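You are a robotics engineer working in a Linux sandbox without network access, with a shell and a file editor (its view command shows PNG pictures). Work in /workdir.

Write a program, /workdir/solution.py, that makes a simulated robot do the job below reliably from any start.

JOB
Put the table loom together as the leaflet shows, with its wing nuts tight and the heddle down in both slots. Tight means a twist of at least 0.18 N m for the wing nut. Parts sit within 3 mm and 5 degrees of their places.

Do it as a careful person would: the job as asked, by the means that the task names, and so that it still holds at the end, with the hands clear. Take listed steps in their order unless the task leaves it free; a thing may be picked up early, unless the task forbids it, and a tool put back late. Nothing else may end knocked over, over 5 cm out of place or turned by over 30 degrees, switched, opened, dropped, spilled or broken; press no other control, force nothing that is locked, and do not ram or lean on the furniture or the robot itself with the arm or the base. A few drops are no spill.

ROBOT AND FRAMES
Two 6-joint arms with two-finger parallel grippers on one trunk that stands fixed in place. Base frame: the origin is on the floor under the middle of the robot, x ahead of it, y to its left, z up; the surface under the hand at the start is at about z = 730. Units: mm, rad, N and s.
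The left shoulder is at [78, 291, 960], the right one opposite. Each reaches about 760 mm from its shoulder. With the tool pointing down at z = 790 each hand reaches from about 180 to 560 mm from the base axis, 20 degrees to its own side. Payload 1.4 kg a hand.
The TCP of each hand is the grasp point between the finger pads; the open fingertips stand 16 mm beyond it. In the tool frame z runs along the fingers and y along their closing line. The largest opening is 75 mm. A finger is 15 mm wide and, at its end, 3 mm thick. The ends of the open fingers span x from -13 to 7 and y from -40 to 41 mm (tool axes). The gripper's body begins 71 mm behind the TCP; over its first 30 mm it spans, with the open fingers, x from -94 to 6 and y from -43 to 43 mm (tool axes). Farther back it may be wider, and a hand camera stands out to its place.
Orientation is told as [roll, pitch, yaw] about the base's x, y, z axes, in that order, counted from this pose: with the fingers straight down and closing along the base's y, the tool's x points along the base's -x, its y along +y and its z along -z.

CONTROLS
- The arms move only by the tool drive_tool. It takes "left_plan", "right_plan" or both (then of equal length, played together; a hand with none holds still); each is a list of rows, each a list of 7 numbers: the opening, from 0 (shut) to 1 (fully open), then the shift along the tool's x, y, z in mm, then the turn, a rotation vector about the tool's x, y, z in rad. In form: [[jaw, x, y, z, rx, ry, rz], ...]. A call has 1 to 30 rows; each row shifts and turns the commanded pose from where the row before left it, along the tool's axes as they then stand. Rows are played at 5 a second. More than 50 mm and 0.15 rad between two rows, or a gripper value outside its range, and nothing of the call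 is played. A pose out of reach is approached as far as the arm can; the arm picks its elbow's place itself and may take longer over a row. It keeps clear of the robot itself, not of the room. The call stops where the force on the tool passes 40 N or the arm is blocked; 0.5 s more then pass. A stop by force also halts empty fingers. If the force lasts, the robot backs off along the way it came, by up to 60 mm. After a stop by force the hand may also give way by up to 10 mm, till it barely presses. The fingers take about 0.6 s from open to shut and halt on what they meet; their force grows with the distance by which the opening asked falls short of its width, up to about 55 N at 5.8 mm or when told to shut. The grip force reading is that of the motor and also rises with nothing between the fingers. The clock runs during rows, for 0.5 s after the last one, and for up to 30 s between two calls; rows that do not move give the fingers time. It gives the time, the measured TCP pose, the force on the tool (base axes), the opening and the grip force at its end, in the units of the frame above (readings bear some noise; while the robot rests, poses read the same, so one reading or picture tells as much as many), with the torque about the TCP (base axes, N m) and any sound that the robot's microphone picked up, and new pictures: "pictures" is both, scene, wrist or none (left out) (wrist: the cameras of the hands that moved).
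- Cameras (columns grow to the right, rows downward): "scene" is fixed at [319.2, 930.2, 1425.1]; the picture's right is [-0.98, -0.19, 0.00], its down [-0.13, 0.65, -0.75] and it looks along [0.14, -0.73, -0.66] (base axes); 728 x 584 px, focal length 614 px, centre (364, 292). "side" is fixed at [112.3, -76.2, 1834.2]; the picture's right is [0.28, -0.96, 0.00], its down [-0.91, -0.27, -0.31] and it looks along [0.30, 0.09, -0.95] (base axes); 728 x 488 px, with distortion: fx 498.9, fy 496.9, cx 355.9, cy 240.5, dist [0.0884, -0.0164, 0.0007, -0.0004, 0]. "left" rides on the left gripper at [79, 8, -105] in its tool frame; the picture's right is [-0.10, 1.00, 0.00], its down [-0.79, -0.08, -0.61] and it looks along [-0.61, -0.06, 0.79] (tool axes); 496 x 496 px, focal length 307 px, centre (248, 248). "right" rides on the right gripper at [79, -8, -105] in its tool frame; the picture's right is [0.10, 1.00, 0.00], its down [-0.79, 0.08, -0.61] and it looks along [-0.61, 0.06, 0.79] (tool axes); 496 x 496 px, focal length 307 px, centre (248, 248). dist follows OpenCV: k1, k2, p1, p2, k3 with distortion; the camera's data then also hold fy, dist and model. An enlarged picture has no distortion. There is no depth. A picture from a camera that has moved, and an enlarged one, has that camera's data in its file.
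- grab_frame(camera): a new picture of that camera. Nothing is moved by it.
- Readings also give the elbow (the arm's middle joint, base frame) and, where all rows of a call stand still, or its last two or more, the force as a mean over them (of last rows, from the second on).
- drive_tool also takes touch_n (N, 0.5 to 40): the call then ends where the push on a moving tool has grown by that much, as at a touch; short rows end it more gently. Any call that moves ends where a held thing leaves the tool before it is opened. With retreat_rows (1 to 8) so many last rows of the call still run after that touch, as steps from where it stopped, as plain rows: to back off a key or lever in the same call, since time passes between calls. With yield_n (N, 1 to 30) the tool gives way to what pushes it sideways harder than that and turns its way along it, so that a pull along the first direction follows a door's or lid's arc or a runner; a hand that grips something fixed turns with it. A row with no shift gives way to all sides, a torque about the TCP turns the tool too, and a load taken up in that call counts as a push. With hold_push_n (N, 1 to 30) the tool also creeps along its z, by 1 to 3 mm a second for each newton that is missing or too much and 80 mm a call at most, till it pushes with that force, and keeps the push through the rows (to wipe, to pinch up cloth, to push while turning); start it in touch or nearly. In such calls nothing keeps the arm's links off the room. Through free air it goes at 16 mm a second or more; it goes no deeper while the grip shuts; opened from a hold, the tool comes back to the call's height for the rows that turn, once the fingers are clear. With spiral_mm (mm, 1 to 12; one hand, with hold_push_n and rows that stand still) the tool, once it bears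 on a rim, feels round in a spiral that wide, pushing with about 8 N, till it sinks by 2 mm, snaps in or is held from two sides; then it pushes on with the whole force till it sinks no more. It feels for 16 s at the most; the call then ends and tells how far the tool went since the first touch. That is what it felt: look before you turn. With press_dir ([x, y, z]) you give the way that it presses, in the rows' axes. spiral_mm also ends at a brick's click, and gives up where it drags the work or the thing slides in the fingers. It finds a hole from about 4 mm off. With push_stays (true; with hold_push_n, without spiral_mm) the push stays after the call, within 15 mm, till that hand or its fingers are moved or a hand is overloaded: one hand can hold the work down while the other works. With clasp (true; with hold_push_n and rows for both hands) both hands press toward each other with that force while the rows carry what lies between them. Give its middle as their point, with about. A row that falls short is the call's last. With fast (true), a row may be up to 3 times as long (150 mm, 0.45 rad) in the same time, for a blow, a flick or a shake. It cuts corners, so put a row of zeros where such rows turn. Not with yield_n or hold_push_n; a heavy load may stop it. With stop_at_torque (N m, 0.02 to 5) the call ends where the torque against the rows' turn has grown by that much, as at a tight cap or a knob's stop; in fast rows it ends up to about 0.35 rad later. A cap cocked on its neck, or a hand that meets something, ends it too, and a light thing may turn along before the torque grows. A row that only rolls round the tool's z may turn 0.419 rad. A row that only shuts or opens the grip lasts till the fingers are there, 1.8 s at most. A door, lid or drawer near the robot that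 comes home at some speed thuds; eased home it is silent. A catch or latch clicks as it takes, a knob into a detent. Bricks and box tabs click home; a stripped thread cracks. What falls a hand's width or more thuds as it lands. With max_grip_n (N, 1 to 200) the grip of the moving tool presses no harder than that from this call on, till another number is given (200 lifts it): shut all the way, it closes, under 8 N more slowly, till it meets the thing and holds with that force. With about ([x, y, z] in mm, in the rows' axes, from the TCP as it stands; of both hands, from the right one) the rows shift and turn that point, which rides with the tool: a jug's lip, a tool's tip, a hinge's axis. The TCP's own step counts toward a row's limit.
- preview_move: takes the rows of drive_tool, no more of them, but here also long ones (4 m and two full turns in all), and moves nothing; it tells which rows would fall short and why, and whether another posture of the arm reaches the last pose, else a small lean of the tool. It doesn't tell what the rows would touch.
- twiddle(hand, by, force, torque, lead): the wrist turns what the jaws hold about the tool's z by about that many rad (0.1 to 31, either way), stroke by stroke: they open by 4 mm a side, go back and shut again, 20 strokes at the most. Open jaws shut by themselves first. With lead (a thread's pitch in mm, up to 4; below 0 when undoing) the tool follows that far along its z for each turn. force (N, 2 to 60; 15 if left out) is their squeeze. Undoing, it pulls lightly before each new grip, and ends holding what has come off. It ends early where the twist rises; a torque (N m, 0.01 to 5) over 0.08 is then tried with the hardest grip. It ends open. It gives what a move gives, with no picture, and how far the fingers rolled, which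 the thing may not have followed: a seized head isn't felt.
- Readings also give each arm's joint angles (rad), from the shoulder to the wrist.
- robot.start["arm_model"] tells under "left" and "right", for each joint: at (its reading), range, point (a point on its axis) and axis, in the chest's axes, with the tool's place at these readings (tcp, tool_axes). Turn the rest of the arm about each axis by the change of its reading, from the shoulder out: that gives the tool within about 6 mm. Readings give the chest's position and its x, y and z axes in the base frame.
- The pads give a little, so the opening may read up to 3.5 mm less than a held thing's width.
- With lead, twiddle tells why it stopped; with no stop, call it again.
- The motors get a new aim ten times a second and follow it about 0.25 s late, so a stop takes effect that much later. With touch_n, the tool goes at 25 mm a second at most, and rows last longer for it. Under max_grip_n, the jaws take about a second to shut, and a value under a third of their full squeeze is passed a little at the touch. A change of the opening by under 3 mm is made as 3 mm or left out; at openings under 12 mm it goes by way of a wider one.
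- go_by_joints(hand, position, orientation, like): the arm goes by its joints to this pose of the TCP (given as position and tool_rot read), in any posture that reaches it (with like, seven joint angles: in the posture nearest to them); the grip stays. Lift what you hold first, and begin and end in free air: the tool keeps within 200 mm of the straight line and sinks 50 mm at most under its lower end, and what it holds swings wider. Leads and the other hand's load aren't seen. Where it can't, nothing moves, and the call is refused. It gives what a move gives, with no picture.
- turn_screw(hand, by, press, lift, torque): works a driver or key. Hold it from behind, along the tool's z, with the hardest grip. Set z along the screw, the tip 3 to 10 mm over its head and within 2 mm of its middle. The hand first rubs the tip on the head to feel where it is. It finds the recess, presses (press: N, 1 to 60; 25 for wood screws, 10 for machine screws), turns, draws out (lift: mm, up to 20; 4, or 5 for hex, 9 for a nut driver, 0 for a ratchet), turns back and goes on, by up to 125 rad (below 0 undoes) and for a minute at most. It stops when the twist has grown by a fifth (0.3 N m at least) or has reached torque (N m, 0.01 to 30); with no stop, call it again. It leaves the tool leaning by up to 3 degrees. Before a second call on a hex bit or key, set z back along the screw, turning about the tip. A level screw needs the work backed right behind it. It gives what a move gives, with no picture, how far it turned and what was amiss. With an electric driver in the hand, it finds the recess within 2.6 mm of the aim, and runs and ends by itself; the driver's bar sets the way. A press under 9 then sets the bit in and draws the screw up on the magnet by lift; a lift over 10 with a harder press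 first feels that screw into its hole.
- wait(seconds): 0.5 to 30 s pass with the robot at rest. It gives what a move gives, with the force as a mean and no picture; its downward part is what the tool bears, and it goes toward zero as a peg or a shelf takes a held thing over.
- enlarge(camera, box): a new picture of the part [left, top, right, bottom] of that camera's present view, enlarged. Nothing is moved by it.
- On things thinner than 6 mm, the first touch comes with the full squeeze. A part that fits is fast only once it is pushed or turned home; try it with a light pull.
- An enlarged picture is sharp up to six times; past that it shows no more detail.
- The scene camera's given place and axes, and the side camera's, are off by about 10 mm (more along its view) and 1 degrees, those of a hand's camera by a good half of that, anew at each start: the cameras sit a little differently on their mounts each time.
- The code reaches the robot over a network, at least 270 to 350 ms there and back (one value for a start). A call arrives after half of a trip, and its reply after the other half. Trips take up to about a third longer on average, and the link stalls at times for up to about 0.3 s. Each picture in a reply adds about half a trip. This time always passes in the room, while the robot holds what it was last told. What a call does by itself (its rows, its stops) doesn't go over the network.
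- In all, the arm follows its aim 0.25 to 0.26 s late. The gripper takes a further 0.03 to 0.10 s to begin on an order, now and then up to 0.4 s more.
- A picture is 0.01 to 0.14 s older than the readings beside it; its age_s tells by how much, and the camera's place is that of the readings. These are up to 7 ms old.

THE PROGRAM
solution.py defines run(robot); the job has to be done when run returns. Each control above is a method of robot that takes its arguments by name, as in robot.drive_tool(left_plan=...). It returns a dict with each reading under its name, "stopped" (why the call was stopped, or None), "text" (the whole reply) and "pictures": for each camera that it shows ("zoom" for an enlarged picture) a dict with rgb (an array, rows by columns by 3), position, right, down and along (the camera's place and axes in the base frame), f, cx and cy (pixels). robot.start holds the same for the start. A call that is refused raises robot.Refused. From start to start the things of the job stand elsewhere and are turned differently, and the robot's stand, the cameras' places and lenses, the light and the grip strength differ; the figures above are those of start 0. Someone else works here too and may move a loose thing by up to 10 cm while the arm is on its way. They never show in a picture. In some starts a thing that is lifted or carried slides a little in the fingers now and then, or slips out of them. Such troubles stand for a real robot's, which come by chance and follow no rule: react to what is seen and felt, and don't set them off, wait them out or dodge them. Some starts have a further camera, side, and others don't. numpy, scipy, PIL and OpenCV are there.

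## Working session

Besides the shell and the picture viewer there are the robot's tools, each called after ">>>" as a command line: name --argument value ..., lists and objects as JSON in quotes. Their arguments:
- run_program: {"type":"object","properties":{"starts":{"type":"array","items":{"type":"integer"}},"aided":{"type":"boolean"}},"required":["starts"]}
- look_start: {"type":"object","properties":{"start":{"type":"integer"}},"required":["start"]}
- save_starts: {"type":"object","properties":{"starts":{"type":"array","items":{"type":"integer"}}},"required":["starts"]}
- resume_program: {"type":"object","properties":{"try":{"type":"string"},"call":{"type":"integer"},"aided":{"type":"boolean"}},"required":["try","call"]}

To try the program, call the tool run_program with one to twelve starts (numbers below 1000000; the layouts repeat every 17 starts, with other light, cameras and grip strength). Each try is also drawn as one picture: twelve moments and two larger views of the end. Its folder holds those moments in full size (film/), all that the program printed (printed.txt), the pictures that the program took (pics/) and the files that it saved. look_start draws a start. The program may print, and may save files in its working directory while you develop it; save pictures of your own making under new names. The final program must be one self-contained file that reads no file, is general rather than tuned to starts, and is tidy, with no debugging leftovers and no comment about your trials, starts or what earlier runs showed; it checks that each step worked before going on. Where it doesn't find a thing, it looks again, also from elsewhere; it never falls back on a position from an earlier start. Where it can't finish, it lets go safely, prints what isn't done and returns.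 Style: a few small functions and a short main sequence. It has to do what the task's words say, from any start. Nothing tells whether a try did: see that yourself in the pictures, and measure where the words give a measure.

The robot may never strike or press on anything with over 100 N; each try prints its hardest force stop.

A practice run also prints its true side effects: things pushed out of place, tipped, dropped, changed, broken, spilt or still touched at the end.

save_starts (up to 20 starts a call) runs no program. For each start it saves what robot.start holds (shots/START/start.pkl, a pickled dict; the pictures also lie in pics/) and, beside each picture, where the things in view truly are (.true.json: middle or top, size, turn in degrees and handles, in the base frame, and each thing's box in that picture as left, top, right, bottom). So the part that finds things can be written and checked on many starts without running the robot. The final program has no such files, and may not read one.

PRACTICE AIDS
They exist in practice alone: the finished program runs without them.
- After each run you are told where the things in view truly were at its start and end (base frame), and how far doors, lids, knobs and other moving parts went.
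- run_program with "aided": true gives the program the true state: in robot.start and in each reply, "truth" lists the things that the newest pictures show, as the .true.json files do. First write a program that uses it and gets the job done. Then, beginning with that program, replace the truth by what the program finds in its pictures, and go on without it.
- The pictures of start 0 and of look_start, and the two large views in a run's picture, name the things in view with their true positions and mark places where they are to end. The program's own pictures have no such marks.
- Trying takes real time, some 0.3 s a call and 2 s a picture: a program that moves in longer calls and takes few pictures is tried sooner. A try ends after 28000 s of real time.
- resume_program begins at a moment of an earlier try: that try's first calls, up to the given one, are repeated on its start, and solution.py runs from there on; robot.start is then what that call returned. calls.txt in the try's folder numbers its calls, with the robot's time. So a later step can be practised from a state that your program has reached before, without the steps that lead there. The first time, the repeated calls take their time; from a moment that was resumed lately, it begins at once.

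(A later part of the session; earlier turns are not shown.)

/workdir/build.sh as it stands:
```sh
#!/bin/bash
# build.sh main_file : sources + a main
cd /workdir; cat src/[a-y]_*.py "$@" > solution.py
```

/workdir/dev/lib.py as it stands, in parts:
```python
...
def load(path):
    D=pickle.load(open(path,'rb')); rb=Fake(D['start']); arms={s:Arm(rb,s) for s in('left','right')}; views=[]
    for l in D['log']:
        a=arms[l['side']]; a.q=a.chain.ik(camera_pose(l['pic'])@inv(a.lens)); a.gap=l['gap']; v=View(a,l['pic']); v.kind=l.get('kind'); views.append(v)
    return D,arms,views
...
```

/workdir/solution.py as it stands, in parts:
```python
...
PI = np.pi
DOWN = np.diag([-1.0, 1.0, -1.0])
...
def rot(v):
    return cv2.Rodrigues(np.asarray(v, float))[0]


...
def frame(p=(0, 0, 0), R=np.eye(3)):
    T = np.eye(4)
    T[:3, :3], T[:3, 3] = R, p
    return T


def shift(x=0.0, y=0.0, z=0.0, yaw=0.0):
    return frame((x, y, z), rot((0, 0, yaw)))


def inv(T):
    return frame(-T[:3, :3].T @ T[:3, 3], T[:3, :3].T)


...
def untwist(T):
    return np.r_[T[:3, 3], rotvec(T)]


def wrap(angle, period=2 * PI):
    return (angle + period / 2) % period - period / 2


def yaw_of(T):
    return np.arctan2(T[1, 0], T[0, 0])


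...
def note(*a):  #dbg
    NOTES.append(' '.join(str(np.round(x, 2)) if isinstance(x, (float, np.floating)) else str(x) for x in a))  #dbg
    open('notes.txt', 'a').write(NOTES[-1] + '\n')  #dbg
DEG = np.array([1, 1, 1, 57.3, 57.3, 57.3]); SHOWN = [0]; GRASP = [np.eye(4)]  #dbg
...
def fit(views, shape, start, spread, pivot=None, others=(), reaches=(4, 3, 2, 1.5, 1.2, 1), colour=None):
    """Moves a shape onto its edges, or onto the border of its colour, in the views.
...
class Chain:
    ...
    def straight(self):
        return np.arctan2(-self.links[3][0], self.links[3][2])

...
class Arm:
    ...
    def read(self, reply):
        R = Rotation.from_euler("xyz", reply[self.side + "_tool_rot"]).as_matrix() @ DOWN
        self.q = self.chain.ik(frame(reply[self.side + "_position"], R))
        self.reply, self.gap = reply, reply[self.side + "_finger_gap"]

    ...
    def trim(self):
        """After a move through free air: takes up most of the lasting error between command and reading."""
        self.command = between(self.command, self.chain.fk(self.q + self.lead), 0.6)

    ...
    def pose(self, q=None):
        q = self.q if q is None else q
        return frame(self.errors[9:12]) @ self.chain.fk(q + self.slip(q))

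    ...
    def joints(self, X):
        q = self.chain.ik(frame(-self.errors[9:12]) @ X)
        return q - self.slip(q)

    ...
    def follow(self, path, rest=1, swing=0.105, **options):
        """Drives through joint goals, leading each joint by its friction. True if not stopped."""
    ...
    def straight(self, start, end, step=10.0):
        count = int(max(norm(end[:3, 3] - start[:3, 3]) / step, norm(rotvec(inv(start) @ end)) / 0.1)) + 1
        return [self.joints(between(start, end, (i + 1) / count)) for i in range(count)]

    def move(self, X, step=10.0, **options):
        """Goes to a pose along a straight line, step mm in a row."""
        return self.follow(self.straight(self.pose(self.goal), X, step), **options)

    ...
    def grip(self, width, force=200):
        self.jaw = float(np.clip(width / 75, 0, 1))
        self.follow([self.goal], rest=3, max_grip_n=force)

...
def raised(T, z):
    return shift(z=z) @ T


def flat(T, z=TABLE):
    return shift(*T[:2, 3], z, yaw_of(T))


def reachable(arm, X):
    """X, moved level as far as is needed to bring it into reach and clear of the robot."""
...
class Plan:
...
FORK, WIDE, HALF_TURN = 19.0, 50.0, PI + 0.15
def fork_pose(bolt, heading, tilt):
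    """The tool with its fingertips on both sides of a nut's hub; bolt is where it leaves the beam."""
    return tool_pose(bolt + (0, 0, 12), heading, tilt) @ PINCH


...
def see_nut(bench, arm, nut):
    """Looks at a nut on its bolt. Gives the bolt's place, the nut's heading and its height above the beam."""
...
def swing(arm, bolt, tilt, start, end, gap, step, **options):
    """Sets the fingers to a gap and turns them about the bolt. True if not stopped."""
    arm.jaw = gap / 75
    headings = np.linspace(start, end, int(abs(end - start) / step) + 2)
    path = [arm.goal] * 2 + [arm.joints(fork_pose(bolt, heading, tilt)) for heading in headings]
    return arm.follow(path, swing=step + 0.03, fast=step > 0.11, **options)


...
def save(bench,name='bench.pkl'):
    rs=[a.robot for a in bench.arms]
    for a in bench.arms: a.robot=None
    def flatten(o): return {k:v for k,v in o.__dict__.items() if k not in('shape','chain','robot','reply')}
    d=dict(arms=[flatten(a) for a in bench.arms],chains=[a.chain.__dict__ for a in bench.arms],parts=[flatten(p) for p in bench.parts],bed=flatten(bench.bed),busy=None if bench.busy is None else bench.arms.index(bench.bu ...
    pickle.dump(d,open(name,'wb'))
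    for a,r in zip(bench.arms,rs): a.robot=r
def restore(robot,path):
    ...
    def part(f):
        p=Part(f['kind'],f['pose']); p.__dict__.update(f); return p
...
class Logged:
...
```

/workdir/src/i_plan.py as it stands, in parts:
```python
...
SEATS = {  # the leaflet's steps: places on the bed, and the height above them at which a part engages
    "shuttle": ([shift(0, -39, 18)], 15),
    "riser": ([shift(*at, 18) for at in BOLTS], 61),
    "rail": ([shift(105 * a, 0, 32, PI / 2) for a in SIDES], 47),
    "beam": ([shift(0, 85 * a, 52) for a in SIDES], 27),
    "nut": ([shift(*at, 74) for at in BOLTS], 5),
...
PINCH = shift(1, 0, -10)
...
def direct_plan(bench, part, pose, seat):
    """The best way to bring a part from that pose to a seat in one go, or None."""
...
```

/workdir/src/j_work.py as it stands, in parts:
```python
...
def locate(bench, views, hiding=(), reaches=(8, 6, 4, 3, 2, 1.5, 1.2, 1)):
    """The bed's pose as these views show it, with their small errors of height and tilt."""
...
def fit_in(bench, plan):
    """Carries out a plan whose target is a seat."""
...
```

```bash
cd /workdir && cat src/i_plan.py src/j_work.py src/k_nuts.py dev/m8.py
```

```text
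# ---------------------------------------------------------------- choosing grasps

SEATS = {  # the leaflet's steps: places on the bed, and the height above them at which a part engages
    "shuttle": ([shift(0, -39, 18)], 15),
    "riser": ([shift(*at, 18) for at in BOLTS], 61),
    "rail": ([shift(105 * a, 0, 32, PI / 2) for a in SIDES], 47),
    "beam": ([shift(0, 85 * a, 52) for a in SIDES], 27),
    "nut": ([shift(*at, 74) for at in BOLTS], 5),
    "block": ([shift(105 * a, 0, 52, PI / 2) for a in SIDES], 12),
    "heddle": ([shift(0, 0, 25)], 14),
}
GRIPS = {  # height of the pinch, and its offsets toward the camera, the best first
    "shuttle": (7, (20, 0, -20)), "riser": (6, (0,)), "rail": (8, (25, 40, 10, -15)), "beam": (7, (36, 50, 15, -20, -50)),
    "nut": (5.5, (0,)), "block": (18, (0,)), "heddle": (63, (20, 0, 45, -25)),
}
TILTS = (0, 0.15, 0.3, 0.45, 0.6, 0.75, 0.88, -0.2, -0.4)
LEANS = (0.15, -0.15, 0.3, -0.3, 0.45, -0.45, 0.6, -0.6)
PINCH = shift(1, 0, -10)


def turns(count):
    return [shift(yaw=2 * PI * i / count) for i in range(count)]


class Grasp:
    """Where the tool is in a part's frame, how wide and deep it takes the part, and how awkward that is."""

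    def __init__(self, kind, offset, cost, tilt=0.0, yaw=0.0, lean=0.0):
        skin = SHAPES[kind].skin[SHAPES[kind].skin[:, 2] > GRIPS[kind][0] - 9]
        G = frame((-offset, 0, GRIPS[kind][0]), rot((lean, 0, 0))) @ tool_pose((0, 0, 0), yaw, tilt) @ PINCH
        self.width = np.ptp(apply(inv(G), skin)[:, 1])
        self.opening = min(75, self.width + 20)
        lowest = min(apply(G, tip)[:, 2].min() for tip in hand_shape(round(self.opening)).solids[:2])
        self.pose, self.depth = raised(G, max(0, 1.2 - lowest)), skin[:, 2].max() - max(1.2, lowest)
        self.cost = cost + 1.5 * abs(tilt) + 2.5 * abs(lean) + abs(np.sin(2 * yaw)) + 0.2 * abs(yaw)


@cache
def grasps(kind, rough):
    """Rough grasps may turn the part in the fingers, so they only serve to move it about on the table."""
    ways = [{"tilt": tilt} for tilt in TILTS]
    if kind == "block":
        ways += [{"tilt": tilt, "yaw": PI / 2} for tilt in TILTS]
    if kind in ("nut", "block") and rough:
        ways += [{"tilt": tilt, "yaw": yaw * PI / 8} for tilt in TILTS[2:] for yaw in (1, -1, 2, -2, 3, -3)]
    if kind == "heddle" or kind in ("shuttle", "rail", "beam") and rough:
        ways += [{"lean": lean} for lean in LEANS]
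    return [Grasp(kind, offset, 0.15 * rank, **way) for rank, offset in enumerate(GRIPS[kind][1]) for way in ways]


def ease(arm, X, rise):
    """The arm's slack at X and that far above it; ample slack counts no more than enough."""
    return min(arm.slack(X), arm.slack(raised(X, rise)), (arm.leeway(X) - 4) / 100, 0.3)


def room(X, gap, things):
    """The least distance between the hand at X and the table or a thing."""
    hand = hand_shape(round(gap), True)
    return min(apply(X, hand.skin)[:, 2].min() - TABLE + 3, *(clearance(hand, X, *t[:2]) for t in things))


class Plan:
    """An arm, a grasp, and the poses in which a part is taken up and put down."""

    def __init__(self, arm, part, grasp, source, target, cost):
        self.arm, self.part, self.grasp, self.source, self.target, self.cost = arm, part, grasp, source, target, cost


def takes(bench, part, pose, rough=False):
    """The ways in which an arm reaches the part at that pose, without a target yet; the best first."""
    found = []
    for arm, grasp, turn in product(bench.arms, grasps(part.kind, rough), turns(16 if part.kind == "riser" else 2)):
        slack = ease(arm, pose @ turn @ grasp.pose, 10)
        if slack > 0.02:
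            found.append(Plan(arm, part, grasp, pose @ turn, None, grasp.cost - 2 * slack))
    return sorted(found, key=lambda p: p.cost)


def has_room(bench, plan, pose):
    things = [*bench.things(plan.part), (plan.part.shape, pose)]
    return room(pose @ plan.grasp.pose, plan.grasp.opening, things) > 2.5


def direct_plan(bench, part, pose, seat):
    """The best way to bring a part from that pose to a seat in one go, or None."""
    targets = [bench.bed.pose @ seat @ turn for turn in turns(16 if part.kind in ("riser", "nut") else 2)]
    found, known = [], {}
    for take in takes(bench, part, pose):
        arm, G = key = take.arm, take.grasp
        if key not in known:
            known[key] = [ease(arm, T @ G.pose, SEATS[part.kind][1] + 14) for T in targets]
        found += [Plan(arm, part, G, take.source, T, take.cost - 3 * slack + 0.05 * abs(arm.joints(T @ G.pose)[5]))
                  for T, slack in zip(targets, known[key]) if slack > 0.05]
    fits = (p for p in sorted(found, key=lambda p: p.cost) if has_room(bench, p, p.source) and has_room(bench, p, p.target))
    return next(fits, None)


# ---------------------------------------------------------------- picking and placing

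def nearest(kind, T, old):
    """Of the poses that look the same as T, the one nearest to the old one."""
    change = yaw_of(old) - yaw_of(T)
    return T @ shift(yaw=change if kind == "riser" else change - wrap(change, PI))


def inspect(bench, arm, part):
    """Measures a lying part from where the arm is."""
    others, view = bench.things(part), look(arm)
    ray = view.pose[:3, 3] - part.pose[:3, 3]
    spread = (6, 6, 0.1 if ray[2] > 0.6 * norm(ray) else 3, 0.001, 0.001, 0.25)
    starts = part.pose, match(part.kind, [view], part.pose, others)[0]
    T, quality, _ = max((fit([view], part.shape, X, spread, None, others, (8, 6, 4, 3, 2, 2)) for X in starts), key=lambda r: r[1])
    sharp = 0  #dbg
    if part.shape.radius < 60:
        view = look(arm, T, part.shape.radius + 15)
        T, sharp, _ = fit([view], part.shape, T, spread, None, others, (10, 8, 6, 4, 3, 2, 2, 1.5))
        quality = max(quality, sharp)
    note("inspect", part.kind, (T - part.pose)[:3, 3], 57.3 * wrap(yaw_of(T) - yaw_of(part.pose), PI), quality, sharp)  #dbg
    show(view, [(part.shape, T)], others)  #dbg
    if quality < 0.3:
        raise Trouble(f"the {part.kind} is not where it was")
    part.pose = nearest(part.kind, flat(T, T[2, 3]), part.pose)


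def stroke(arm, X, depth):
    """Rises, comes straight down on X and goes on by depth. Alike strokes meet alike friction."""
    here, top = arm.pose(arm.goal), reachable(arm, raised(X, 14))
    clear = reachable(arm, raised(here, max(0, top[2, 3] - here[2, 3])))
    path = arm.straight(here, clear, 6) + arm.straight(clear, top, 12) + [arm.joints(top)] * 2
    if not arm.follow(path + arm.straight(top, X, 4) + arm.straight(X, raised(X, -depth), 3)):
        raise Trouble("the hand was stopped on its way down")


def pick(bench, plan):
    """Takes the part. Gives its pose in the tool frame."""
    arm, part, grasp, aim = plan.arm, plan.part, plan.grasp, np.zeros(3)
    part.pose, arm.jaw = plan.source, 1.0
    bench.travel(arm, reachable(arm, raised(part.pose @ grasp.pose, grasp.depth + 45)))
    inspect(bench, arm, part)
    arm.jaw = grasp.opening / 75
    for _ in range(4):
        stroke(arm, frame(aim) @ raised(part.pose @ grasp.pose, grasp.depth), grasp.depth)
        inspect(bench, arm, part)
        miss = (part.pose @ grasp.pose - arm.pose())[:3, 3]
        note("at grasp", miss, arm.miss())  #dbg
        if norm(miss[:2]) < 1.5 + part.shape.radius / 50 and abs(miss[2]) < 2:
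            break
        aim = np.clip(aim + 0.8 * (arm.miss() - aim), -5, 5)
    if norm(miss) > 6:
        raise Trouble(f"the hand does not get at the {part.kind}")
    arm.grip(0)
    note("gripped", arm.gap, grasp.width)  #dbg
    arm.move(reachable(arm, raised(part.pose @ grasp.pose, 25)), step=6)
    return shift(*(miss @ arm.pose()[:3, :3] * (1, 0, 1))) @ inv(grasp.pose)


def locate(bench, views, hiding=(), reaches=(8, 6, 4, 3, 2, 1.5, 1.2, 1)):
    """The bed's pose as these views show it, with their small errors of height and tilt."""
    loose = [(p.shape, p.pose, 1.5) for p in bench.parts if p.seat is not None and p.kind in ("shuttle", "nut")]
    pivot = frame(views[0].tool[:3, 3])
    T, quality, _ = fit(views, bench.loom, bench.bed.pose, (3, 3, 0.5, 0.002, 0.002, 0.01), pivot, [*loose, *hiding], reaches)
    note("   bed", quality, untwist(inv(bench.bed.pose) @ T) * DEG)  #dbg
    if quality < 0.2:
        raise Trouble("the bed is not where it was")
    bench.set_bed(T)
    return T


def measure(bench, arm, part, held):
    """The part's pose in the hand and the bed's pose, both as the hand camera sees them now."""
    if arm.gap < 4:
        raise Trouble(f"the {part.kind} is not in the hand")
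    views = [look(arm)]
    if part.shape.radius < 60:
        views.append(look(arm, arm.pose() @ held, part.shape.radius + 25))
    tool, spread = views[0].tool, (2, 0.7, 2, 0.015, 0.04, 0.2 if part.kind == "nut" else 0.015)
    T, quality, _ = fit(views, part.shape, tool @ held, spread, tool @ inv(PINCH), reaches=(8, 6, 4, 3, 2, 1.5, 1.2))
    note("   held", quality, untwist(inv(tool) @ T @ GRASP[0]) * DEG, arm.gap)  #dbg
    bed = locate(bench, views, [(part.shape, T, 2.0)])
    for v in views: show(v, [(part.shape, T), (bench.loom, bed)], [(part.shape, T, 0.0)])  #dbg
    return inv(tool) @ T, bed


def heights(part, T):
    """The heights of the part's two ends when it is at T."""
    return apply(T, np.outer(SIDES, (max(0, part.shape.skin[:, 0].max() - 17), 0, 0)))[:, 2]


def engage(bench, arm, part, held, seat):
    """Lowers the held part until its holes have taken the bolts or pins.

    The first stroke is set off to the side, so that the part rests on their tips: that height
    tells the camera's error of depth. Gives the grip, the bed's pose and that error.
    """
    gate, top = raised(seat, SEATS[part.kind][1]), -9.0
    above = raised(bench.bed.pose @ gate @ inv(held) @ shift(35), 50)
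    bench.travel(arm, reachable(arm, above), apply(held, part.shape.skin))
    held, bed = measure(bench, arm, part, held)
    aim = bed @ gate @ shift(0, 5.5)
    for attempt in range(14):
        stroke(arm, aim @ inv(held), 14 if attempt else 11)
        used, (held, bed) = held, measure(bench, arm, part, held)
        tool = inv(bed @ gate) @ arm.pose()
        height, off = heights(part, tool @ held).max(), untwist(tool @ used)
        note("stroke", part.kind, attempt, off * DEG, heights(part, tool @ held), "F", arm.reply[arm.side + "_force"])  #dbg
        if height < top - min(5.0, 0.6 * SEATS[part.kind][1]):
            return held, bed, top
        top, ray = max(top, height), off[:3] - (tool @ arm.mount())[:3, 3]
        bias = ray[:2] / min(ray[2], -0.7 * norm(ray)) * top * (part.shape.radius < 60)
        x, y, turn = 0.7 * max(0, attempt - 1) ** 0.5 * np.cos(attempt * np.array([2.4, 2.4, 1.0]) - (0, PI / 2, 0))
        aim = aim @ shift(*((x, y) + bias - off[:2]), 0, turn / 250 - off[5])
    raise Trouble(f"the {part.kind} does not go on")


def press_home(arm, part, held, place):
    """Slides an engaged part down to its place; where it sticks, eases it and rocks it a little."""
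    for attempt in range(6):
        here = inv(place) @ arm.pose() @ held
        note("home", attempt, untwist(here) * DEG, "F", arm.reply[arm.side + "_force"], arm.reply["stopped"])  #dbg
        if attempt and heights(part, here).max() < 2.5:
            return
        rock = twist(np.r_[0, 0, 0, np.cos(2.4 * attempt), np.sin(2.4 * attempt) / 2, 0] * 0.012 * attempt)
        over = place @ shift(*here[:2, 3] / 2, here[2, 3] + 4 * (attempt > 0), yaw_of(here) / 2) @ rock
        if attempt:
            arm.move(over @ inv(held), step=3)
        arm.move(raised(over, place[2, 3] - over[2, 3] - 6) @ inv(held), step=4, touch_n=14)
    raise Trouble(f"the {part.kind} sticks")


def let_go(arm, opening):
    arm.move(raised(arm.pose(), -1), step=3)
    arm.grip(opening)
    arm.move(reachable(arm, raised(arm.pose(), 45)), step=8)


def fit_in(bench, plan):
    """Carries out a plan whose target is a seat."""
    arm, part, seat = plan.arm, plan.part, inv(bench.bed.pose) @ plan.target
    GRASP[0] = plan.grasp.pose; note("PLAN", part.kind, arm.side, part.pose[:2, 3], plan.grasp.cost, plan.cost, "call", arm.robot.n, "t", time.time() % 10000)  #dbg
    held, bed, error = engage(bench, arm, part, pick(bench, plan), seat)
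    if part.kind != "nut":
        press_home(arm, part, held, raised(bed @ seat, error))
    let_go(arm, plan.grasp.opening)
    bench.fix(part, seat)


# ---------------------------------------------------------------- tightening

FORK, WIDE, HALF_TURN = 19.0, 50.0, PI + 0.15


def fork_pose(bolt, heading, tilt):
    """The tool with its fingertips on both sides of a nut's hub; bolt is where it leaves the beam."""
    return tool_pose(bolt + (0, 0, 12), heading, tilt) @ PINCH


def best_swing(arms, bolt):
    """The easiest way to swing a hand half a turn about a bolt: slack, arm, first heading, tilt."""
    ways = []
    for arm, tilt in product(arms, (0, 0.12, 0.24)):
        out = bolt - arm.chain.foot
        first = np.arctan2(out[1], out[0]) + HALF_TURN / 2
        slack = min(ease(arm, fork_pose(bolt, first - t, tilt), 0) for t in np.linspace(0, HALF_TURN, 7))
        ways.append((slack - tilt / 10, arm, first, tilt))
    return max(ways, key=lambda w: w[0])


def see_nut(bench, arm, nut):
    """Looks at a nut on its bolt. Gives the bolt's place, the nut's heading and its height above the beam."""
    views = [look(arm)]
    bed, at = locate(bench, views), shift(*nut.seat[:2, 3], 68)
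    starts = [bed @ nut.seat @ turn for turn in turns(12)[:6]]
    T, quality, _ = max((fit(views, nut.shape, X, (0.2, 0.2, 2, 0.001, 0.001, 0.3), reaches=(4, 3, 2, 1.5)) for X in starts),
                        key=lambda r: r[1])
    show(views[0], [(nut.shape, T), (bench.loom, bed)], [(nut.shape, T, 0.0)])  #dbg
    height = (inv(bed @ at) @ T)[2, 3]
    note("nut", quality, height, 57.3 * yaw_of(T))  #dbg
    if quality < 0.25:
        raise Trouble("the nut is not on its bolt")
    nut.seat = at @ shift(z=np.clip(height, 0, 6), yaw=yaw_of(T) - yaw_of(bed))
    return (bed @ at)[:3, 3], yaw_of(T), height


def swing(arm, bolt, tilt, start, end, gap, step, **options):
    """Sets the fingers to a gap and turns them about the bolt. True if not stopped."""
    arm.jaw = gap / 75
    headings = np.linspace(start, end, int(abs(end - start) / step) + 2)
    path = [arm.goal] * 2 + [arm.joints(fork_pose(bolt, heading, tilt)) for heading in headings]
    return arm.follow(path, swing=step + 0.03, fast=step > 0.11, **options)


def tighten(bench, nut):
    """Runs a nut down with the fingers as a fork around its wings, until the wrist feels it tight."""
    bolt = apply(bench.bed.pose, (*nut.seat[:2, 3], 68))
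    _, arm, first, tilt = best_swing(bench.arms, bolt)
    note("TIGHTEN", arm.side, tilt, _, "call", arm.robot.n)  #dbg
    arm.jaw, last = WIDE / 75, first - HALF_TURN
    bench.travel(arm, reachable(arm, raised(fork_pose(bolt, first, tilt), 35)))
    stroke(arm, raised(fork_pose(see_nut(bench, arm, nut)[0], first, tilt), 17), 17)
    for _ in range(16):
        arm.trim()
        bolt, wings, height = see_nut(bench, arm, nut)
        lag = wrap(wings - first, PI)
        start = first if abs(lag) < 0.7 else first - (-0.4 - lag) % PI
        if start != first:
            swing(arm, bolt, tilt, first, start, WIDE, 0.25)
        free = swing(arm, bolt, tilt, start, last, FORK, 0.22 if height > 2 else 0.1, stop_at_torque=0.2)
        note(" turn", 57.3 * lag, (fork_pose(bolt, yaw_of(arm.pose() @ frame(R=DOWN)), tilt) - arm.pose())[:3, 3], "F", arm.reply[arm.side + "_force"], "T", arm.reply[arm.side + "_wrist_torque"][2], arm.gap, "t", time.time() % 10000, "call", arm.robot.n)  #dbg
        heading = last + wrap(yaw_of(arm.pose() @ frame(R=DOWN)) - last - 1.5) + 1.5
        if not free: return arm, bolt, tilt, heading, last  #dbg
        swing(arm, bolt, tilt, heading, first, WIDE, 0.25)


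def tr(arm):
    r=arm.robot.grab_frame(camera=arm.side); t=r['truth']; t=t['things'] if isinstance(t,dict) else t
    return [(x['centre'],x['yaw']) for x in t if 'nut' in x['name'] and x['centre'][2]>790 or 'bed' in x['name']]
def run(robot):
    bench=restore(Logged(robot),'/workdir/runs/021_start0/bench.pkl')
    for a in bench.arms: a.command=a.chain.fk(a.q+a.lead); a.goal=a.q
    part=min([p for p in bench.parts if p.kind=='nut'],key=lambda p:p.pose[0,3])
    seat=[s for s in SEATS['nut'][0] if norm((bench.bed.pose@s)[:2,3]-(332,99))<10][0]
    fit_in(bench,direct_plan(bench,part,part.pose,seat)); save(bench,f'bench{bench.arms[0].robot.n}.pkl')
    t=time.time(); bench.arms[0].robot.wait(seconds=5); note('idle 5 s took',time.time()-t)
    arm,bolt,tilt,h,last=tighten(bench,part); save(bench,f'bench{arm.robot.n}.pkl'); note(tr(arm),57.3*(h-last))
    pickle.dump((bench.arms.index(arm),bolt,tilt,h,last),open('st.pkl','wb'))
    for k in range(30):
        h-=0.05
        ok=arm.follow([arm.joints(fork_pose(bolt,h,tilt))])
        note('ramp',k,57.3*wrap(yaw_of(arm.pose()@frame(R=DOWN))-h),(fork_pose(bolt,h,tilt)-arm.pose())[:3,3],'F',arm.reply[arm.side+'_force'],'T',arm.reply[arm.side+'_wrist_torque'][2],arm.gap,[l for l in arm.reply['text'].split('\n') if not l.startswith(('left','right','clock','chest','stopped'))],tr(arm) if k%2 else '')
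        if not ok or h<last-0.3: break
```

```bash
cd /workdir && ls runs | tail -8; ls runs/028_start0 | head -80 | tr '\n' ' '; cut -c1-260 runs/028_start0/notes.txt | grep -v show
```

```text
023_start0
024_start0
025_start0
026_start0
026_start13
026_start7
027_start7
028_start0
bench27.pkl bench76.pkl calls.txt film film.png notes.txt pics printed.txt replies.txt show_001.jpg show_002.jpg show_003.jpg show_004.jpg show_005.jpg show_006.jpg show_007.jpg show_008.jpg show_009.jpg show_010.jpg show_011.jpg show_012.jpg show_013.jpg show_014.jpg show_015.jpg show_016.jpg show_017.jpg show_018.jpg show_019.jpg show_020.jpg show_021.jpg show_022.jpg show_023.jpg show_024.jpg show_025.jpg solution.py st.pkl PLAN nut right [ 385.37 -176.01] 0.0 -1.42 call 0 t 126.05
inspect nut [-3.03  0.61 -0.03] 1.09 0.54 0.38
inspect nut [-0.74  1.24 -0.04] -0.58 0.52 0.37
at grasp [1.25 1.68 0.1 ] [1.96 0.42 0.13]
inspect nut [ 0.21  0.19 -0.02] 0.06 0.49 0.37
at grasp [0.49 1.13 0.51] [1.83 1.28 0.62]
gripped 13.3 14.89
   held 0.51 [-1.23 -0.14  1.06 -0.2   0.4  -0.43] 13.1
   bed 0.21 [-0.08 -1.68 -0.59 -0.03 -0.04 -0.81]
   held 0.44 [-1.71 -0.09  1.98 -0.62 -0.05 -0.19] 13.1
   bed 0.47 [-2.05 -1.74 -1.4  -0.03 -0.21  1.51]
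stroke nut 0 [ 0.84  4.39 -0.09  0.07 -0.29 -1.16] [-0.99 -0.99] F [2.5, 2.9, 7.5]
   held 0.49 [-1.95 -0.09  2.48 -0.43 -0.05 -0.42] 13.1
   bed 0.5 [-0.58 -0.74 -1.54 -0.06 -0.18  0.08]
stroke nut 1 [ 1.64  0.87 -1.12  0.24  0.08 -0.33] [-1.63 -1.63] F [3.0, 2.6, 7.6]
   held 0.54 [-2.55  0.09  3.13 -0.16  0.33 -0.65] 13.1
   bed 0.48 [-0.73 -1.3  -1.27 -0.06 -0.2   0.56]
stroke nut 2 [ 0.52 -0.19 -6.89  0.   -0.35 -0.87] [-7.53 -7.53] F [2.7, 2.0, 6.6]
idle 5 s took 2.02
TIGHTEN left 0 0.3 call 28
   bed 0.37 [ 1.9   5.55 -0.82 -0.19 -0.03 -0.86]
nut 0.25 5.55 -23.67
   bed 0.48 [ 1.03  0.46 -0.46 -0.17 -0.09  0.27]
nut 0.63 5.64 128.18
 turn 70.17 [0.43 1.3  1.79] F [2.0, -0.7, -0.1] T 0.07 19.3 t 212.98 call 37
   bed 0.48 [ 0.24  0.16 -0.19 -0.13 -0.1   0.09]
nut 0.49 5.63 -91.95
 turn 30.06 [ 0.69  2.59 -0.31] F [3.0, -2.8, -0.3] T 0.05 18.9 t 229.76 call 40
   bed 0.48 [-0.08  0.19 -0.15 -0.14 -0.09  0.  ]
nut 0.6 5.26 -91.42
 turn 30.58 [ 0.81  2.83 -0.27] F [3.2, -2.7, 1.1] T 0.14 19.1 t 246.2 call 43
   bed 0.48 [-0.16 -0.01 -0.13 -0.16 -0.1   0.  ]
nut 0.62 4.75 -90.3
 turn 31.7 [0.62 1.8  0.41] F [2.8, -2.4, -1.1] T 0.05 19.1 t 263.32 call 46
   bed 0.48 [ 0.11 -0.06 -0.32 -0.15 -0.09  0.01]
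nut 0.59 4.34 -93.67
 turn 28.33 [ 0.28  2.46 -0.93] F [4.8, -5.2, -2.0] T 0.08 19.3 t 278.77 call 49
   bed 0.49 [ 0.13  0.17 -0.15 -0.14 -0.09 -0.  ]
nut 0.55 4.05 -89.15
 turn 32.85 [ 1.14  2.83 -0.85] F [2.3, -3.2, -0.3] T 0.09 18.9 t 297.96 call 52
   bed 0.5 [-0.12 -0.09 -0.36 -0.16 -0.08  0.03]
nut 0.6 3.47 -90.8
 turn 31.2 [ 1.11  2.99 -0.58] F [1.4, -1.3, -0.4] T 0.07 19.1 t 316.36 call 55
   bed 0.49 [ 0.23 -0.06 -0.43 -0.18 -0.1  -0.  ]
nut 0.56 2.95 -89.55
 turn 32.45 [ 0.35  1.8  -0.06] F [3.5, -4.0, -1.3] T 0.08 19.1 t 330.97 call 58
   bed 0.5 [-0.03  0.02 -0.36 -0.17 -0.09  0.04]
nut 0.58 2.33 -92.8
 turn 29.2 [ 0.53  2.95 -1.14] F [2.2, -2.1, 0.2] T 0.05 19.3 t 346.9 call 61
   bed 0.48 [-0.28 -0.48 -0.4  -0.16 -0.09 -0.02]
nut 0.54 1.83 -88.13
 turn 33.87 [ 0.4   3.31 -0.1 ] F [2.0, -1.5, 0.2] T 0.08 18.9 t 380.0 call 65
   bed 0.49 [ 0.35  0.39 -0.23 -0.15 -0.08 -0.04]
nut 0.53 1.15 -89.84
 turn 32.16 [ 0.89  3.99 -0.66] F [2.9, -2.3, 0.0] T 0.06 19.1 t 410.1 call 69
   bed 0.5 [-0.32  0.12 -0.34 -0.15 -0.09  0.05]
nut 0.53 0.84 -88.24
 turn 33.76 [1.34 3.93 0.15] F [2.2, -3.2, 0.5] T 0.07 19.1 t 438.91 call 73
   bed 0.5 [ 0.53 -0.01 -0.35 -0.16 -0.1   0.02]
nut 0.53 0.41 -89.26
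HALT stopped in row 30 (left hand): the held thing left the tool; the commanded pose is now the measured one []
 turn 32.75 [ 0.76  1.15 -1.01] F [0.6, -0.6, -0.5] T 0.0 18.4 t 459.19 call 76
[([427.0, 193.0, 770.0], -96.0), ([333.0, 97.0, 807.0], -74.0)] 35.23
ramp 0 -0.06 [ 1.59 -0.46  1.71] F [1.6, -0.8, -1.8] T 0.01 18.4 [] 
ramp 1 0.12 [ 0.87 -0.01  1.09] F [2.2, -2.2, -1.4] T 0.05 18.4 [] [([427.0, 193.0, 770.0], -96.0), ([333.0, 97.0, 807.0], -74.0)]
ramp 2 0.0 [ 0.85 -0.64  0.89] F [4.0, -3.2, -0.4] T 0.07 18.4 [] 
ramp 3 0.11 [ 0.72 -0.98  1.3 ] F [3.4, -2.6, -1.1] T 0.02 18.4 [] [([427.0, 193.0, 770.0], -96.0), ([333.0, 97.0, 807.0], -74.0)]
ramp 4 0.63 [ 0.51 -0.87  0.8 ] F [2.6, -2.4, -1.0] T 0.11 18.9 [] 
ramp 5 0.86 [ 0.31 -0.73  0.79] F [3.0, -3.0, 0.1] T 0.16 19.3 [] [([427.0, 193.0, 770.0], -96.0), ([333.0, 97.0, 807.0], -75.0)]
ramp 6 1.55 [ 0.31 -0.43  0.68] F [2.2, -3.1, 0.4] T 0.25 20.0 [] 
ramp 7 1.72 [ 0.32 -0.01  0.68] F [3.3, -2.6, -0.1] T 0.31 20.0 [] [([427.0, 193.0, 770.0], -96.0), ([333.0, 97.0, 807.0], -77.0)]
ramp 8 1.89 [0.43 0.22 0.59] F [1.1, -3.8, -0.6] T 0.34 20.2 [] 
ramp 9 1.95 [0.55 0.54 0.58] F [2.2, -2.9, 0.5] T 0.33 20.5 [] [([427.0, 193.0, 770.0], -96.0), ([333.0, 97.0, 807.0], -80.0)]
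ramp 10 1.37 [0.71 2.69 0.87] F [1.9, -3.1, 0.1] T 0.25 20.0 [] 
ramp 11 1.26 [1.16 4.01 0.77] F [2.6, -3.3, -0.6] T 0.23 19.8 [] [([427.0, 193.0, 770.0], -96.0), ([333.0, 97.0, 807.0], -82.0)]
ramp 12 1.43 [1.09 4.   0.76] F [1.8, -4.0, -1.0] T 0.29 20.2 [] 
ramp 13 1.89 [1.12 3.77 0.75] F [1.5, -3.6, 0.5] T 0.3 20.5 [] [([427.0, 193.0, 770.0], -96.0), ([333.0, 97.0, 807.0], -84.0)]
ramp 14 1.94 [1.56 3.86 0.97] F [-1.8, -2.1, 0.2] T 0.38 20.5 [] 
ramp 15 1.2 [0.94 3.18 1.06] F [1.1, -5.0, 0.5] T 0.27 20.7 [] [([427.0, 193.0, 770.0], -96.0), ([333.0, 97.0, 807.0], -88.0)]
ramp 16 1.37 [1.49 3.65 1.18] F [-0.3, -3.5, 1.1] T 0.3 20.7 [] 
ramp 17 1.49 [1.95 4.2  1.07] F [0.7, -4.5, -0.6] T 0.3 20.9 [] [([427.0, 193.0, 770.0], -96.0), ([333.0, 97.0, 807.0], -89.0)]
ramp 18 0.8 [3.04 3.98 1.18] F [-0.9, -2.9, 0.2] T 0.25 20.9 [] 
```

View /workdir/start0/pics/000_scene.png

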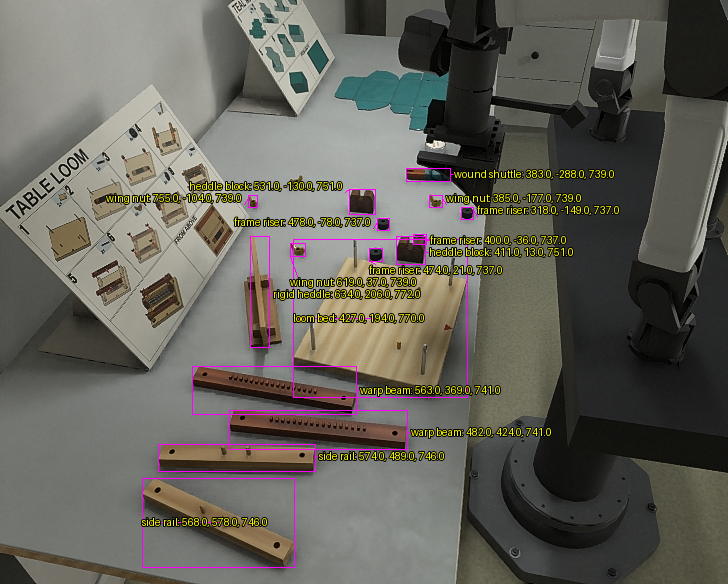

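```bash
cd /workdir && python - <<'E'
import re
p='src/j_work.py'; s=open(p).read()
s=s.replace('''    clear = reachable(arm, raised(here, max(0, top[2, 3] - here[2, 3])))
    path = arm.straight(here, clear, 6) + arm.straight(clear, top, 12) + [arm.joints(top)] * 2
''','''    a, b = (reachable(arm, raised(T, max(top[2, 3], here[2, 3]) - T[2, 3])) for T in (here, top))
    path = arm.straight(here, a, 6) + arm.straight(a, b, 12) + arm.straight(b, top, 9) + [arm.joints(top)]
''')
s=s.replace('''    arm.grip(0)
    note("gripped", arm.gap, grasp.width)  #dbg
    arm.move(reachable(arm, raised(part.pose @ grasp.pose, 25)), step=6)
''','''    arm.grip(0, 10 if grasp.lean else 200)
    note("gripped", arm.gap, grasp.width)  #dbg
    arm.move(reachable(arm, raised(part.pose @ grasp.pose, 35)), step=6)
    if grasp.lean:
        arm.grip(0)
''')
s=s.replace('''    tool, spread = views[0].tool, (2, 0.7, 2, 0.015, 0.04, 0.2 if part.kind == "nut" else 0.015)
    T, quality, _ = fit(views, part.shape, tool @ held, spread, tool @ inv(PINCH), reaches=(8, 6, 4, 3, 2, 1.5, 1.2))
''','''    tool, lean = views[0].tool, np.arctan(held[2, 1] / held[1, 1]) if part.kind == "heddle" else 0.0
    spread = (2, 0.7, 2, 0.015 + abs(lean) / 5, 0.04, 0.2 if part.kind == "nut" else 0.015)
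    starts = [tool @ inv(PINCH) @ frame(R=rot((-t, 0, 0))) @ PINCH @ held for t in np.linspace(0, lean, int(abs(lean) / 0.05) + 1)]
    T, quality, _ = max((fit(views, part.shape, X, spread, tool @ inv(PINCH), reaches=(8, 6, 4, 3, 3, 2, 2, 1.5, 1.2))
                         for X in starts), key=lambda r: r[1])
''')
s=s.replace('''@ inv(held) @ shift(35), 50)''','''@ inv(held) @ shift(35 * (part.shape.radius < 60)), 60)''')
s=s.replace('''def locate(bench, views, hiding=(), reaches=(8, 6, 4, 3, 2, 1.5, 1.2, 1)):''','''def locate(bench, views, hiding=()):''')
s=s.replace('''    T, quality, _ = fit(views, bench.loom, bench.bed.pose, (3, 3, 0.5, 0.002, 0.002, 0.01), pivot, [*loose, *hiding], reaches)
''','''    T, quality = bench.bed.pose, 0
    for reaches in (8, 6, 4, 3, 2, 1.5, 1.2, 1), (18, 14, 10, 8, 6, 4, 3, 2, 1.5, 1.2, 1):
        X, q, _ = fit(views, bench.loom, bench.bed.pose, (3, 3, 0.5, 0.002, 0.002, 0.01), pivot, [*loose, *hiding], reaches)
        X, q, _ = fit(views, bench.loom, flat(X), (3, 3, 0.5, 0.002, 0.002, 0.01), pivot, [*loose, *hiding], (4, 3, 2, 1.5, 1.2, 1))
        note("     try", q, untwist(inv(bench.bed.pose) @ X) * DEG)  #dbg
        T, quality = (X, q) if q > quality else (T, quality)
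''')
open(p,'w').write(s)
p='src/i_plan.py'; s=open(p).read()
s=s.replace('''        self.opening = min(75, self.width + 20)
''','''        self.opening, self.lean = min(75, self.width + 20), lean
''')
s=s.replace('''        self.pose, self.depth = raised(G, max(0, 1.2 - lowest)), skin[:, 2].max() - max(1.2, lowest)
''','''        self.pose, self.depth = raised(G, max(0, 1.2 - lowest)), skin[:, 2].max() - max(1.2, lowest)
''')
open(p,'w').write(s)
E
cat > dev/m9.py <<'E'
def tr(arm,word='nut'):
    r=arm.robot.grab_frame(camera='scene'); t=r['truth']; t=t['things'] if isinstance(t,dict) else t
    return [(x['centre'],x['yaw'],x.get('tilt')) for x in t if word in x['name'] and x['centre'][2]>785 or 'bed' in x['name']]
def run(robot):
    bench=restore(Logged(robot),'/workdir/runs/028_start0/bench76.pkl')
    i,bolt,tilt,h,last=pickle.load(open('/workdir/runs/028_start0/st.pkl','rb')); arm=bench.arms[i]; first=last+HALF_TURN
    nut=[p for p in bench.parts if p.kind=='nut' and p.seat is not None][0]
    done=False
    for c in range(2):
        swing(arm,bolt,tilt,h,first,WIDE,0.25); arm.trim()
        bolt,wings,height=see_nut(bench,arm,nut)
        lag=wrap(wings-first,PI); h=first if abs(lag)<0.7 else first-(-0.4-lag)%PI
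        if h!=first: swing(arm,bolt,tilt,first,h,WIDE,0.25)
        arm.grip(FORK); note('cycle',57.3*lag,57.3*(first-h))
        for k in range(45):
            h-=0.07
            ok=arm.follow([arm.joints(fork_pose(bolt,h,tilt))]); T=arm.reply[arm.side+'_wrist_torque'][2]
            note('ramp',k,57.3*wrap(yaw_of(arm.pose()@frame(R=DOWN))-h),(fork_pose(bolt,h,tilt)-arm.pose())[:3,3],'T',T,arm.gap,arm.reply[arm.side+'_gripper_force'],[l for l in arm.reply['text'].split('\n') if not l.startswith(('left','right','clock','chest','stopped'))],tr(arm) if k%3==0 and T>0.15 else '')
            if T>0.9 or 'crack' in arm.reply['text']: done=True
            if done or h<last: break
        if done: break
    arm.grip(WIDE); arm.move(reachable(arm,raised(arm.pose(),40)),step=8)
    for kind in ('block','heddle'):
        for seat in SEATS[kind][0]:
            plans=[direct_plan(bench,p,p.pose,seat) for p in bench.parts if p.kind==kind and p.seat is None]
            plans=[p for p in plans if p]
            note('plans',kind,[(p.arm.side,round(p.cost,2),p.grasp.lean) for p in plans])
            if plans:
                save(bench,f'bench{arm.robot.n}.pkl')
                fit_in(bench,min(plans,key=lambda p:p.cost)); note(tr(arm,kind))
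E
./build.sh dev/save.py dev/m9.py; python - <<'E'
import sys; sys.path.insert(0,'/workdir')
import solution as S, numpy as np, time
class R: start=None; Refused=Exception
b=S.restore(R(),'/workdir/runs/028_start0/bench76.pkl')
for kind in ('block','heddle'):
  for seat in S.SEATS[kind][0]:
    for p in b.parts:
      if p.kind==kind:
        t=time.time(); pl=S.direct_plan(b,p,p.pose,seat); print(kind,p.pose[:2,3],(b.bed.pose@seat)[:2,3],pl and (pl.arm.side,pl.cost,pl.grasp.lean,pl.grasp.depth,pl.grasp.width),time.time()-t)
E
tail -3 runs/028_start0/calls.txt; sed -n 509,512p runs/028_start0/calls.txt
```

```text
block [410.85  14.01] [440.33 299.02] ('left', np.float64(-1.4997550267720992), 0.0, np.float64(28.7), np.float64(22.0)) 0.13833975791931152
block [ 533.27 -131.72] [440.33 299.02] ('left', np.float64(0.13883124536426056), 0.0, np.float64(32.23563475424631), np.float64(22.0)) 0.030627012252807617
block [410.85  14.01] [420.01  90.01] ('left', np.float64(-1.4763505576585636), 0.0, np.float64(28.7), np.float64(22.0)) 0.04528546333312988
block [ 533.27 -131.72] [420.01  90.01] ('right', np.float64(-0.6416661375778857), 0.0, np.float64(31.189867013013945), np.float64(22.0)) 0.03714299201965332
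heddle [633.96 208.34] [430.17 194.51] ('left', np.float64(-0.15631906445251198), 0.45, np.float64(17.670432742815436), np.float64(12.858128762267405)) 0.2547450065612793
537 1171.5 s drive_tool
538 1171.8 s grab_frame
539 1173.3 s drive_tool
509 1134.8 s grab_frame
510 1142.7 s drive_tool
511 1143.0 s grab_frame
512 1144.5 s drive_tool
```

>>> resume_program --try "028_start0" --call 510 --aided true

```text
start 0: the program ran to its end; ended at 1394 s after 128 calls; force stops 0; side effects: none; picture: runs/029_start0/film.png
truly, at the start (base frame, mm): loom bed middle [427.0, 194.0, 770.0], turned -96.0 degrees; frame riser middle [474.0, 21.0, 737.0], turned 82.0 degrees; frame riser middle [318.0, -149.0, 737.0], turned 143.0 degrees; frame riser middle [478.0, -78.0, 737.0], turned -104.0 degrees; frame riser middle [400.0, -36.0, 737.0], turned -21.0 degrees; side rail middle [574.0, 489.0, 746.0], turned -81.0 degrees; side rail middle [568.0, 578.0, 746.0], turned -103.0 degrees; warp beam middle [563.0, 369.0, 741.0], turned -1.0 degrees; warp beam middle [482.0, 424.0, 741.0], turned 4.0 degrees; heddle block middle [411.0, 13.0, 751.0], turned 89.0 degrees; heddle block middle [531.0, -130.0, 751.0], turned -89.0 degrees; rigid heddle middle [634.0, 206.0, 772.0], turned -67.0 degrees; wound shuttle middle [383.0, -288.0, 739.0], turned -173.0 degrees; wing nut middle [619.0, 37.0, 739.0], turned 157.0 degrees; wing nut middle [755.0, -104.0, 739.0], turned 136.0 degrees; wing nut middle [385.0, -177.0, 739.0], turned -39.0 degrees
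truly, at the end (base frame, mm): loom bed middle [428.0, 193.0, 770.0], turned -96.0 degrees; frame riser middle [502.0, 80.0, 757.0], turned 69.0 degrees; frame riser middle [522.0, 289.0, 757.0], turned 25.0 degrees; frame riser middle [333.0, 97.0, 757.0], turned 94.0 degrees; frame riser middle [353.0, 306.0, 757.0], turned 119.0 degrees; side rail middle [438.0, 298.0, 780.0], turned -96.0 degrees; side rail middle [417.0, 89.0, 780.0], turned -96.0 degrees; warp beam middle [512.0, 185.0, 793.0], turned -96.0 degrees; warp beam middle [343.0, 202.0, 793.0], turned -96.0 degrees; heddle block middle [439.0, 298.0, 803.0], turned 85.0 degrees; heddle block middle [417.0, 89.0, 803.0], turned -95.0 degrees; rigid heddle middle [425.0, 193.0, 802.0], turned -95.0 degrees; wound shuttle middle [388.0, 197.0, 759.0], turned -96.0 degrees; wing nut middle [619.0, 37.0, 739.0], turned 157.0 degrees; wing nut middle [755.0, -104.0, 739.0], turned 136.0 degrees; wing nut middle [333.0, 97.0, 807.0], turned -132.0 degrees
```

```bash
cd /workdir; cut -c1-200 runs/029_start0/notes.txt | grep -v show | grep -v " try " | sed 's/(\[427.0, 193.0, 770.0\], -96.0, 0.0), //; s/\[\] //' | awk '!/^ramp/ || NR%2==0 || /807/'
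```

```text
   bed 0.5 [ 0.21 -0.1  -0.52 -0.15 -0.09  0.02]
nut 0.36 -0.21 -61.97
cycle 60.04 97.06
ramp 0 0.0 [0.74 1.12 0.34] T 0.06 18.4 0.4 
ramp 2 -0.23 [0.09 1.08 0.42] T 0.07 18.4 0.0 
ramp 4 0.23 [-0.58  0.64  0.91] T 0.03 18.4 0.0 
ramp 6 0.18 [0.91 1.13 0.9 ] T 0.05 18.4 0.1 
ramp 8 -0.05 [-0.34  1.66  1.09] T 0.04 18.4 0.0 
ramp 10 -0.34 [0.69 1.18 0.88] T 0.08 18.4 0.0 
ramp 12 0.12 [-0.61  2.56  0.87] T 0.08 18.4 0.0 
ramp 14 -0.17 [0.14 1.16 1.38] T 0.05 18.4 0.0 
ramp 16 -0.05 [0.55 0.01 1.19] T 0.03 18.4 0.1 
ramp 18 0.98 [0.31 1.06 1.18] T 0.18 19.3 4.2 [([427.0, 193.0, 770.0], -96.0, 0), ([333.0, 97.0, 807.0], -75.0, 0)]
ramp 20 0.69 [0.38 3.54 0.96] T 0.22 20.0 7.9 
ramp 21 1.2 [0.94 3.78 0.76] T 0.23 20.2 9.8 [([427.0, 193.0, 770.0], -96.0, 0), ([333.0, 97.0, 807.0], -77.0, 0)]
ramp 22 1.43 [0.93 3.92 0.95] T 0.27 20.2 9.7 
   bed 0.51 [-0.79  0.28 -0.35 -0.15 -0.08  0.01]
nut 0.36 -0.5 89.79
HALT stopped in row 4 (left hand): the held thing left the tool; the commanded pose is now the measured one []
cycle 31.78 0.0
ramp 1 0.07 [ 2.63 -1.79  0.76] T 0.09 19.3 1.0 
ramp 3 2.36 [ 1.81 -2.15  0.63] T 0.46 17.5 51.1 [([428.0, 193.0, 770.0], -96.0, 0), ([333.0, 97.0, 807.0], -95.0, 0)]
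ramp 5 3.62 [ 1.44 -2.12  0.43] T 0.48 17.2 49.8 
ramp 6 3.9 [ 1.23 -2.09  0.31] T 0.56 17.2 49.9 [([428.0, 193.0, 770.0], -96.0, 0), ([333.0, 97.0, 807.0], -107.0, 0)]
ramp 7 3.9 [ 0.5  -2.17  0.11] T 0.62 17.2 49.2 
ramp 9 4.71 [-0.02 -2.04 -0.2 ] T 0.71 17.2 49.6 [([428.0, 193.0, 770.0], -96.0, 0), ([333.0, 97.0, 807.0], -117.0, 0)]
ramp 11 5.57 [-0.04 -2.05 -0.2 ] T 0.84 17.7 52.5 
ramp 12 5.57 [-0.38 -2.24 -0.3 ] T 0.84 18.2 54.9 [([428.0, 193.0, 770.0], -96.0, 0), ([333.0, 97.0, 807.0], -124.0, 0)]
ramp 13 5.97 [-0.58 -2.12 -0.29] T 0.88 18.4 55.0 
ramp 15 6.71 [-1.1  -1.72 -0.41] T 0.94 18.6 54.8 [([428.0, 193.0, 770.0], -96.0, 0), ([333.0, 97.0, 807.0], -132.0, 0)]
plans block [('left', np.float64(-1.5), 0.0), ('left', np.float64(0.14), 0.0)]
PLAN block left [410.85  14.01] 0.0 -1.5 call 55 t 1273.92
inspect block [-0.58 -2.06  0.05] -2.81 0.75 0.65
inspect block [ 1.02 -0.92  0.17] 0.29 0.77 0.58
at grasp [ 2.17 -1.2   0.2 ] [ 1.15 -0.28  0.02]
inspect block [0.48 1.16 0.18] 0.01 0.78 0.59
at grasp [-0.61  0.94  0.27] [-0.16 -0.44  0.12]
gripped 21.4 22.0
   held 0.84 [ 0.54 -0.87 -1.69 -0.01  0.44 -0.02] 21.4
   bed 0.49 [-1.98 -0.57 -0.34 -0.28  0.22 -0.15]
   held 0.73 [ 0.58 -0.89 -1.75  0.02  0.46 -0.03] 21.4
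   bed 0.44 [ 1.26  0.71 -1.03 -0.08  0.12 -0.35]
stroke block 0 [-0.11  7.91  0.69  0.42 -0.01  0.3 ] [0.75 0.75] F [2.6, -0.6, 7.7]
   held 0.68 [ 0.69 -0.93 -1.85 -0.08  0.53 -0.02] 21.4
   bed 0.36 [ 0.92  0.25 -0.26 -0.01  0.04  0.34]
stroke block 1 [  0.38  -0.92 -12.33   0.21   0.03  -0.39] [-12.23 -12.25] F [1.0, 0.0, 1.8]
home 0 [ 0.24 -0.91 -0.99  0.31  0.1  -0.4 ] F [1.0, 0.0, 1.8] None
home 1 [ 0.56  0.42 -1.9   0.15  0.05 -0.1 ] F [0.0, -0.6, 4.5] None
[([428.0, 193.0, 770.0], -96.0, 0), ([438.0, 298.0, 803.0], 84.0, 0)]
plans block [('right', np.float64(-0.63), 0.0)]
PLAN block right [ 533.27 -131.72] 0.68 -0.63 call 80 t 1328.67
inspect block [-8.12  1.93 -0.12] 0.0 0.44 0.13
inspect block [ 4.42  1.89 -5.09] 0.79 0.77 0.61
at grasp [ 3.52  1.98 -4.91] [-0.94  0.14  0.14]
inspect block [-0.31  0.48 -0.06] 0.08 0.78 0.66
at grasp [-0.11  0.69 -0.23] [-0.58  0.32 -0.1 ]
gripped 21.4 22.0
   held 0.75 [-1.05  0.13 -1.21  0.31  0.71 -0.02] 21.4
   bed 0.42 [-1.12 -4.87 -0.66 -0.05 -0.2   0.08]
   held 0.74 [-1.09  0.21 -1.27  0.5   0.54 -0.07] 21.4
   bed 0.36 [ 1.38  1.43 -1.22  0.07 -0.28 -0.31]
stroke block 0 [-0.05  5.9   0.   -0.11 -0.15  0.58] [0.05 0.13] F [1.0, 2.6, 5.8]
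   held 0.74 [-1.06  0.07 -1.25  0.73  0.78  0.02] 21.4
   bed 0.39 [ 0.02 -0.54 -0.42  0.04 -0.18  0.02]
stroke block 1 [  1.61  -0.   -13.15  -0.27  -0.22  -0.38] [-13.21 -13.21] F [-0.3, 0.5, 0.8]
home 0 [ 1.47 -0.23 -1.35 -0.43  0.02 -0.56] F [-0.3, 0.5, 0.8] None
home 1 [ 2.56  0.35 -1.77 -0.13 -0.26 -0.43] F [3.2, 4.6, 2.3] None
[([428.0, 193.0, 770.0], -96.0, 0), ([438.0, 298.0, 803.0], 84.0, 0), ([417.0, 89.0, 803.0], -96.0, 0)]
plans heddle [('left', np.float64(-0.16), 0.45)]
PLAN heddle left [633.96 208.34] 1.12 -0.16 call 107 t 1385.6
inspect heddle [ 2.31 -0.41  0.01] 0.1 0.63 0
inspect heddle [0.25 0.26 0.  ] 0.09 0.61 0
at grasp [1.22 1.74 1.43] [1.   1.49 1.42]
gripped 7.4 12.86
   held 0.67 [  1.35  -4.56  -3.19 -16.48   0.62   0.24] 7.4
   bed 0.57 [ 0.73  3.78 -1.92 -0.01 -0.13  0.06]
   held 0.62 [  1.54  -4.29  -3.27 -18.7   -0.51   1.35] 7.4
   bed 0.52 [-0.31 -0.62 -2.68  0.05 -0.09  0.07]
stroke heddle 0 [-5.55 19.76 24.45  2.78  1.22  0.2 ] [26.14 24.19] F [-2.6, -0.1, 18.1]
   held 0.72 [  0.62  -4.22  -7.03 -16.97   2.76   1.55] 7.4
   bed 0.52 [ 1.59 -0.13 -1.97  0.   -0.15 -0.22]
stroke heddle 1 [-2.78 -9.88  4.59  0.79  1.52  0.58] [15.31 -0.86] F [-2.0, 1.5, 11.7]
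home 0 [ -5.88 -12.31  -4.91  -0.98   4.67   1.36] F [-2.0, 1.5, 11.7] None
home 1 [-8.7  -5.64 -2.25 -0.07  1.7   1.41] F [1.8, -1.9, 1.0] None
[([428.0, 193.0, 770.0], -96.0, 0), ([439.0, 298.0, 803.0], 85.0, 0), ([417.0, 89.0, 803.0], -95.0, 0), ([425.0, 193.0, 802.0], -95.0, 4)]
```

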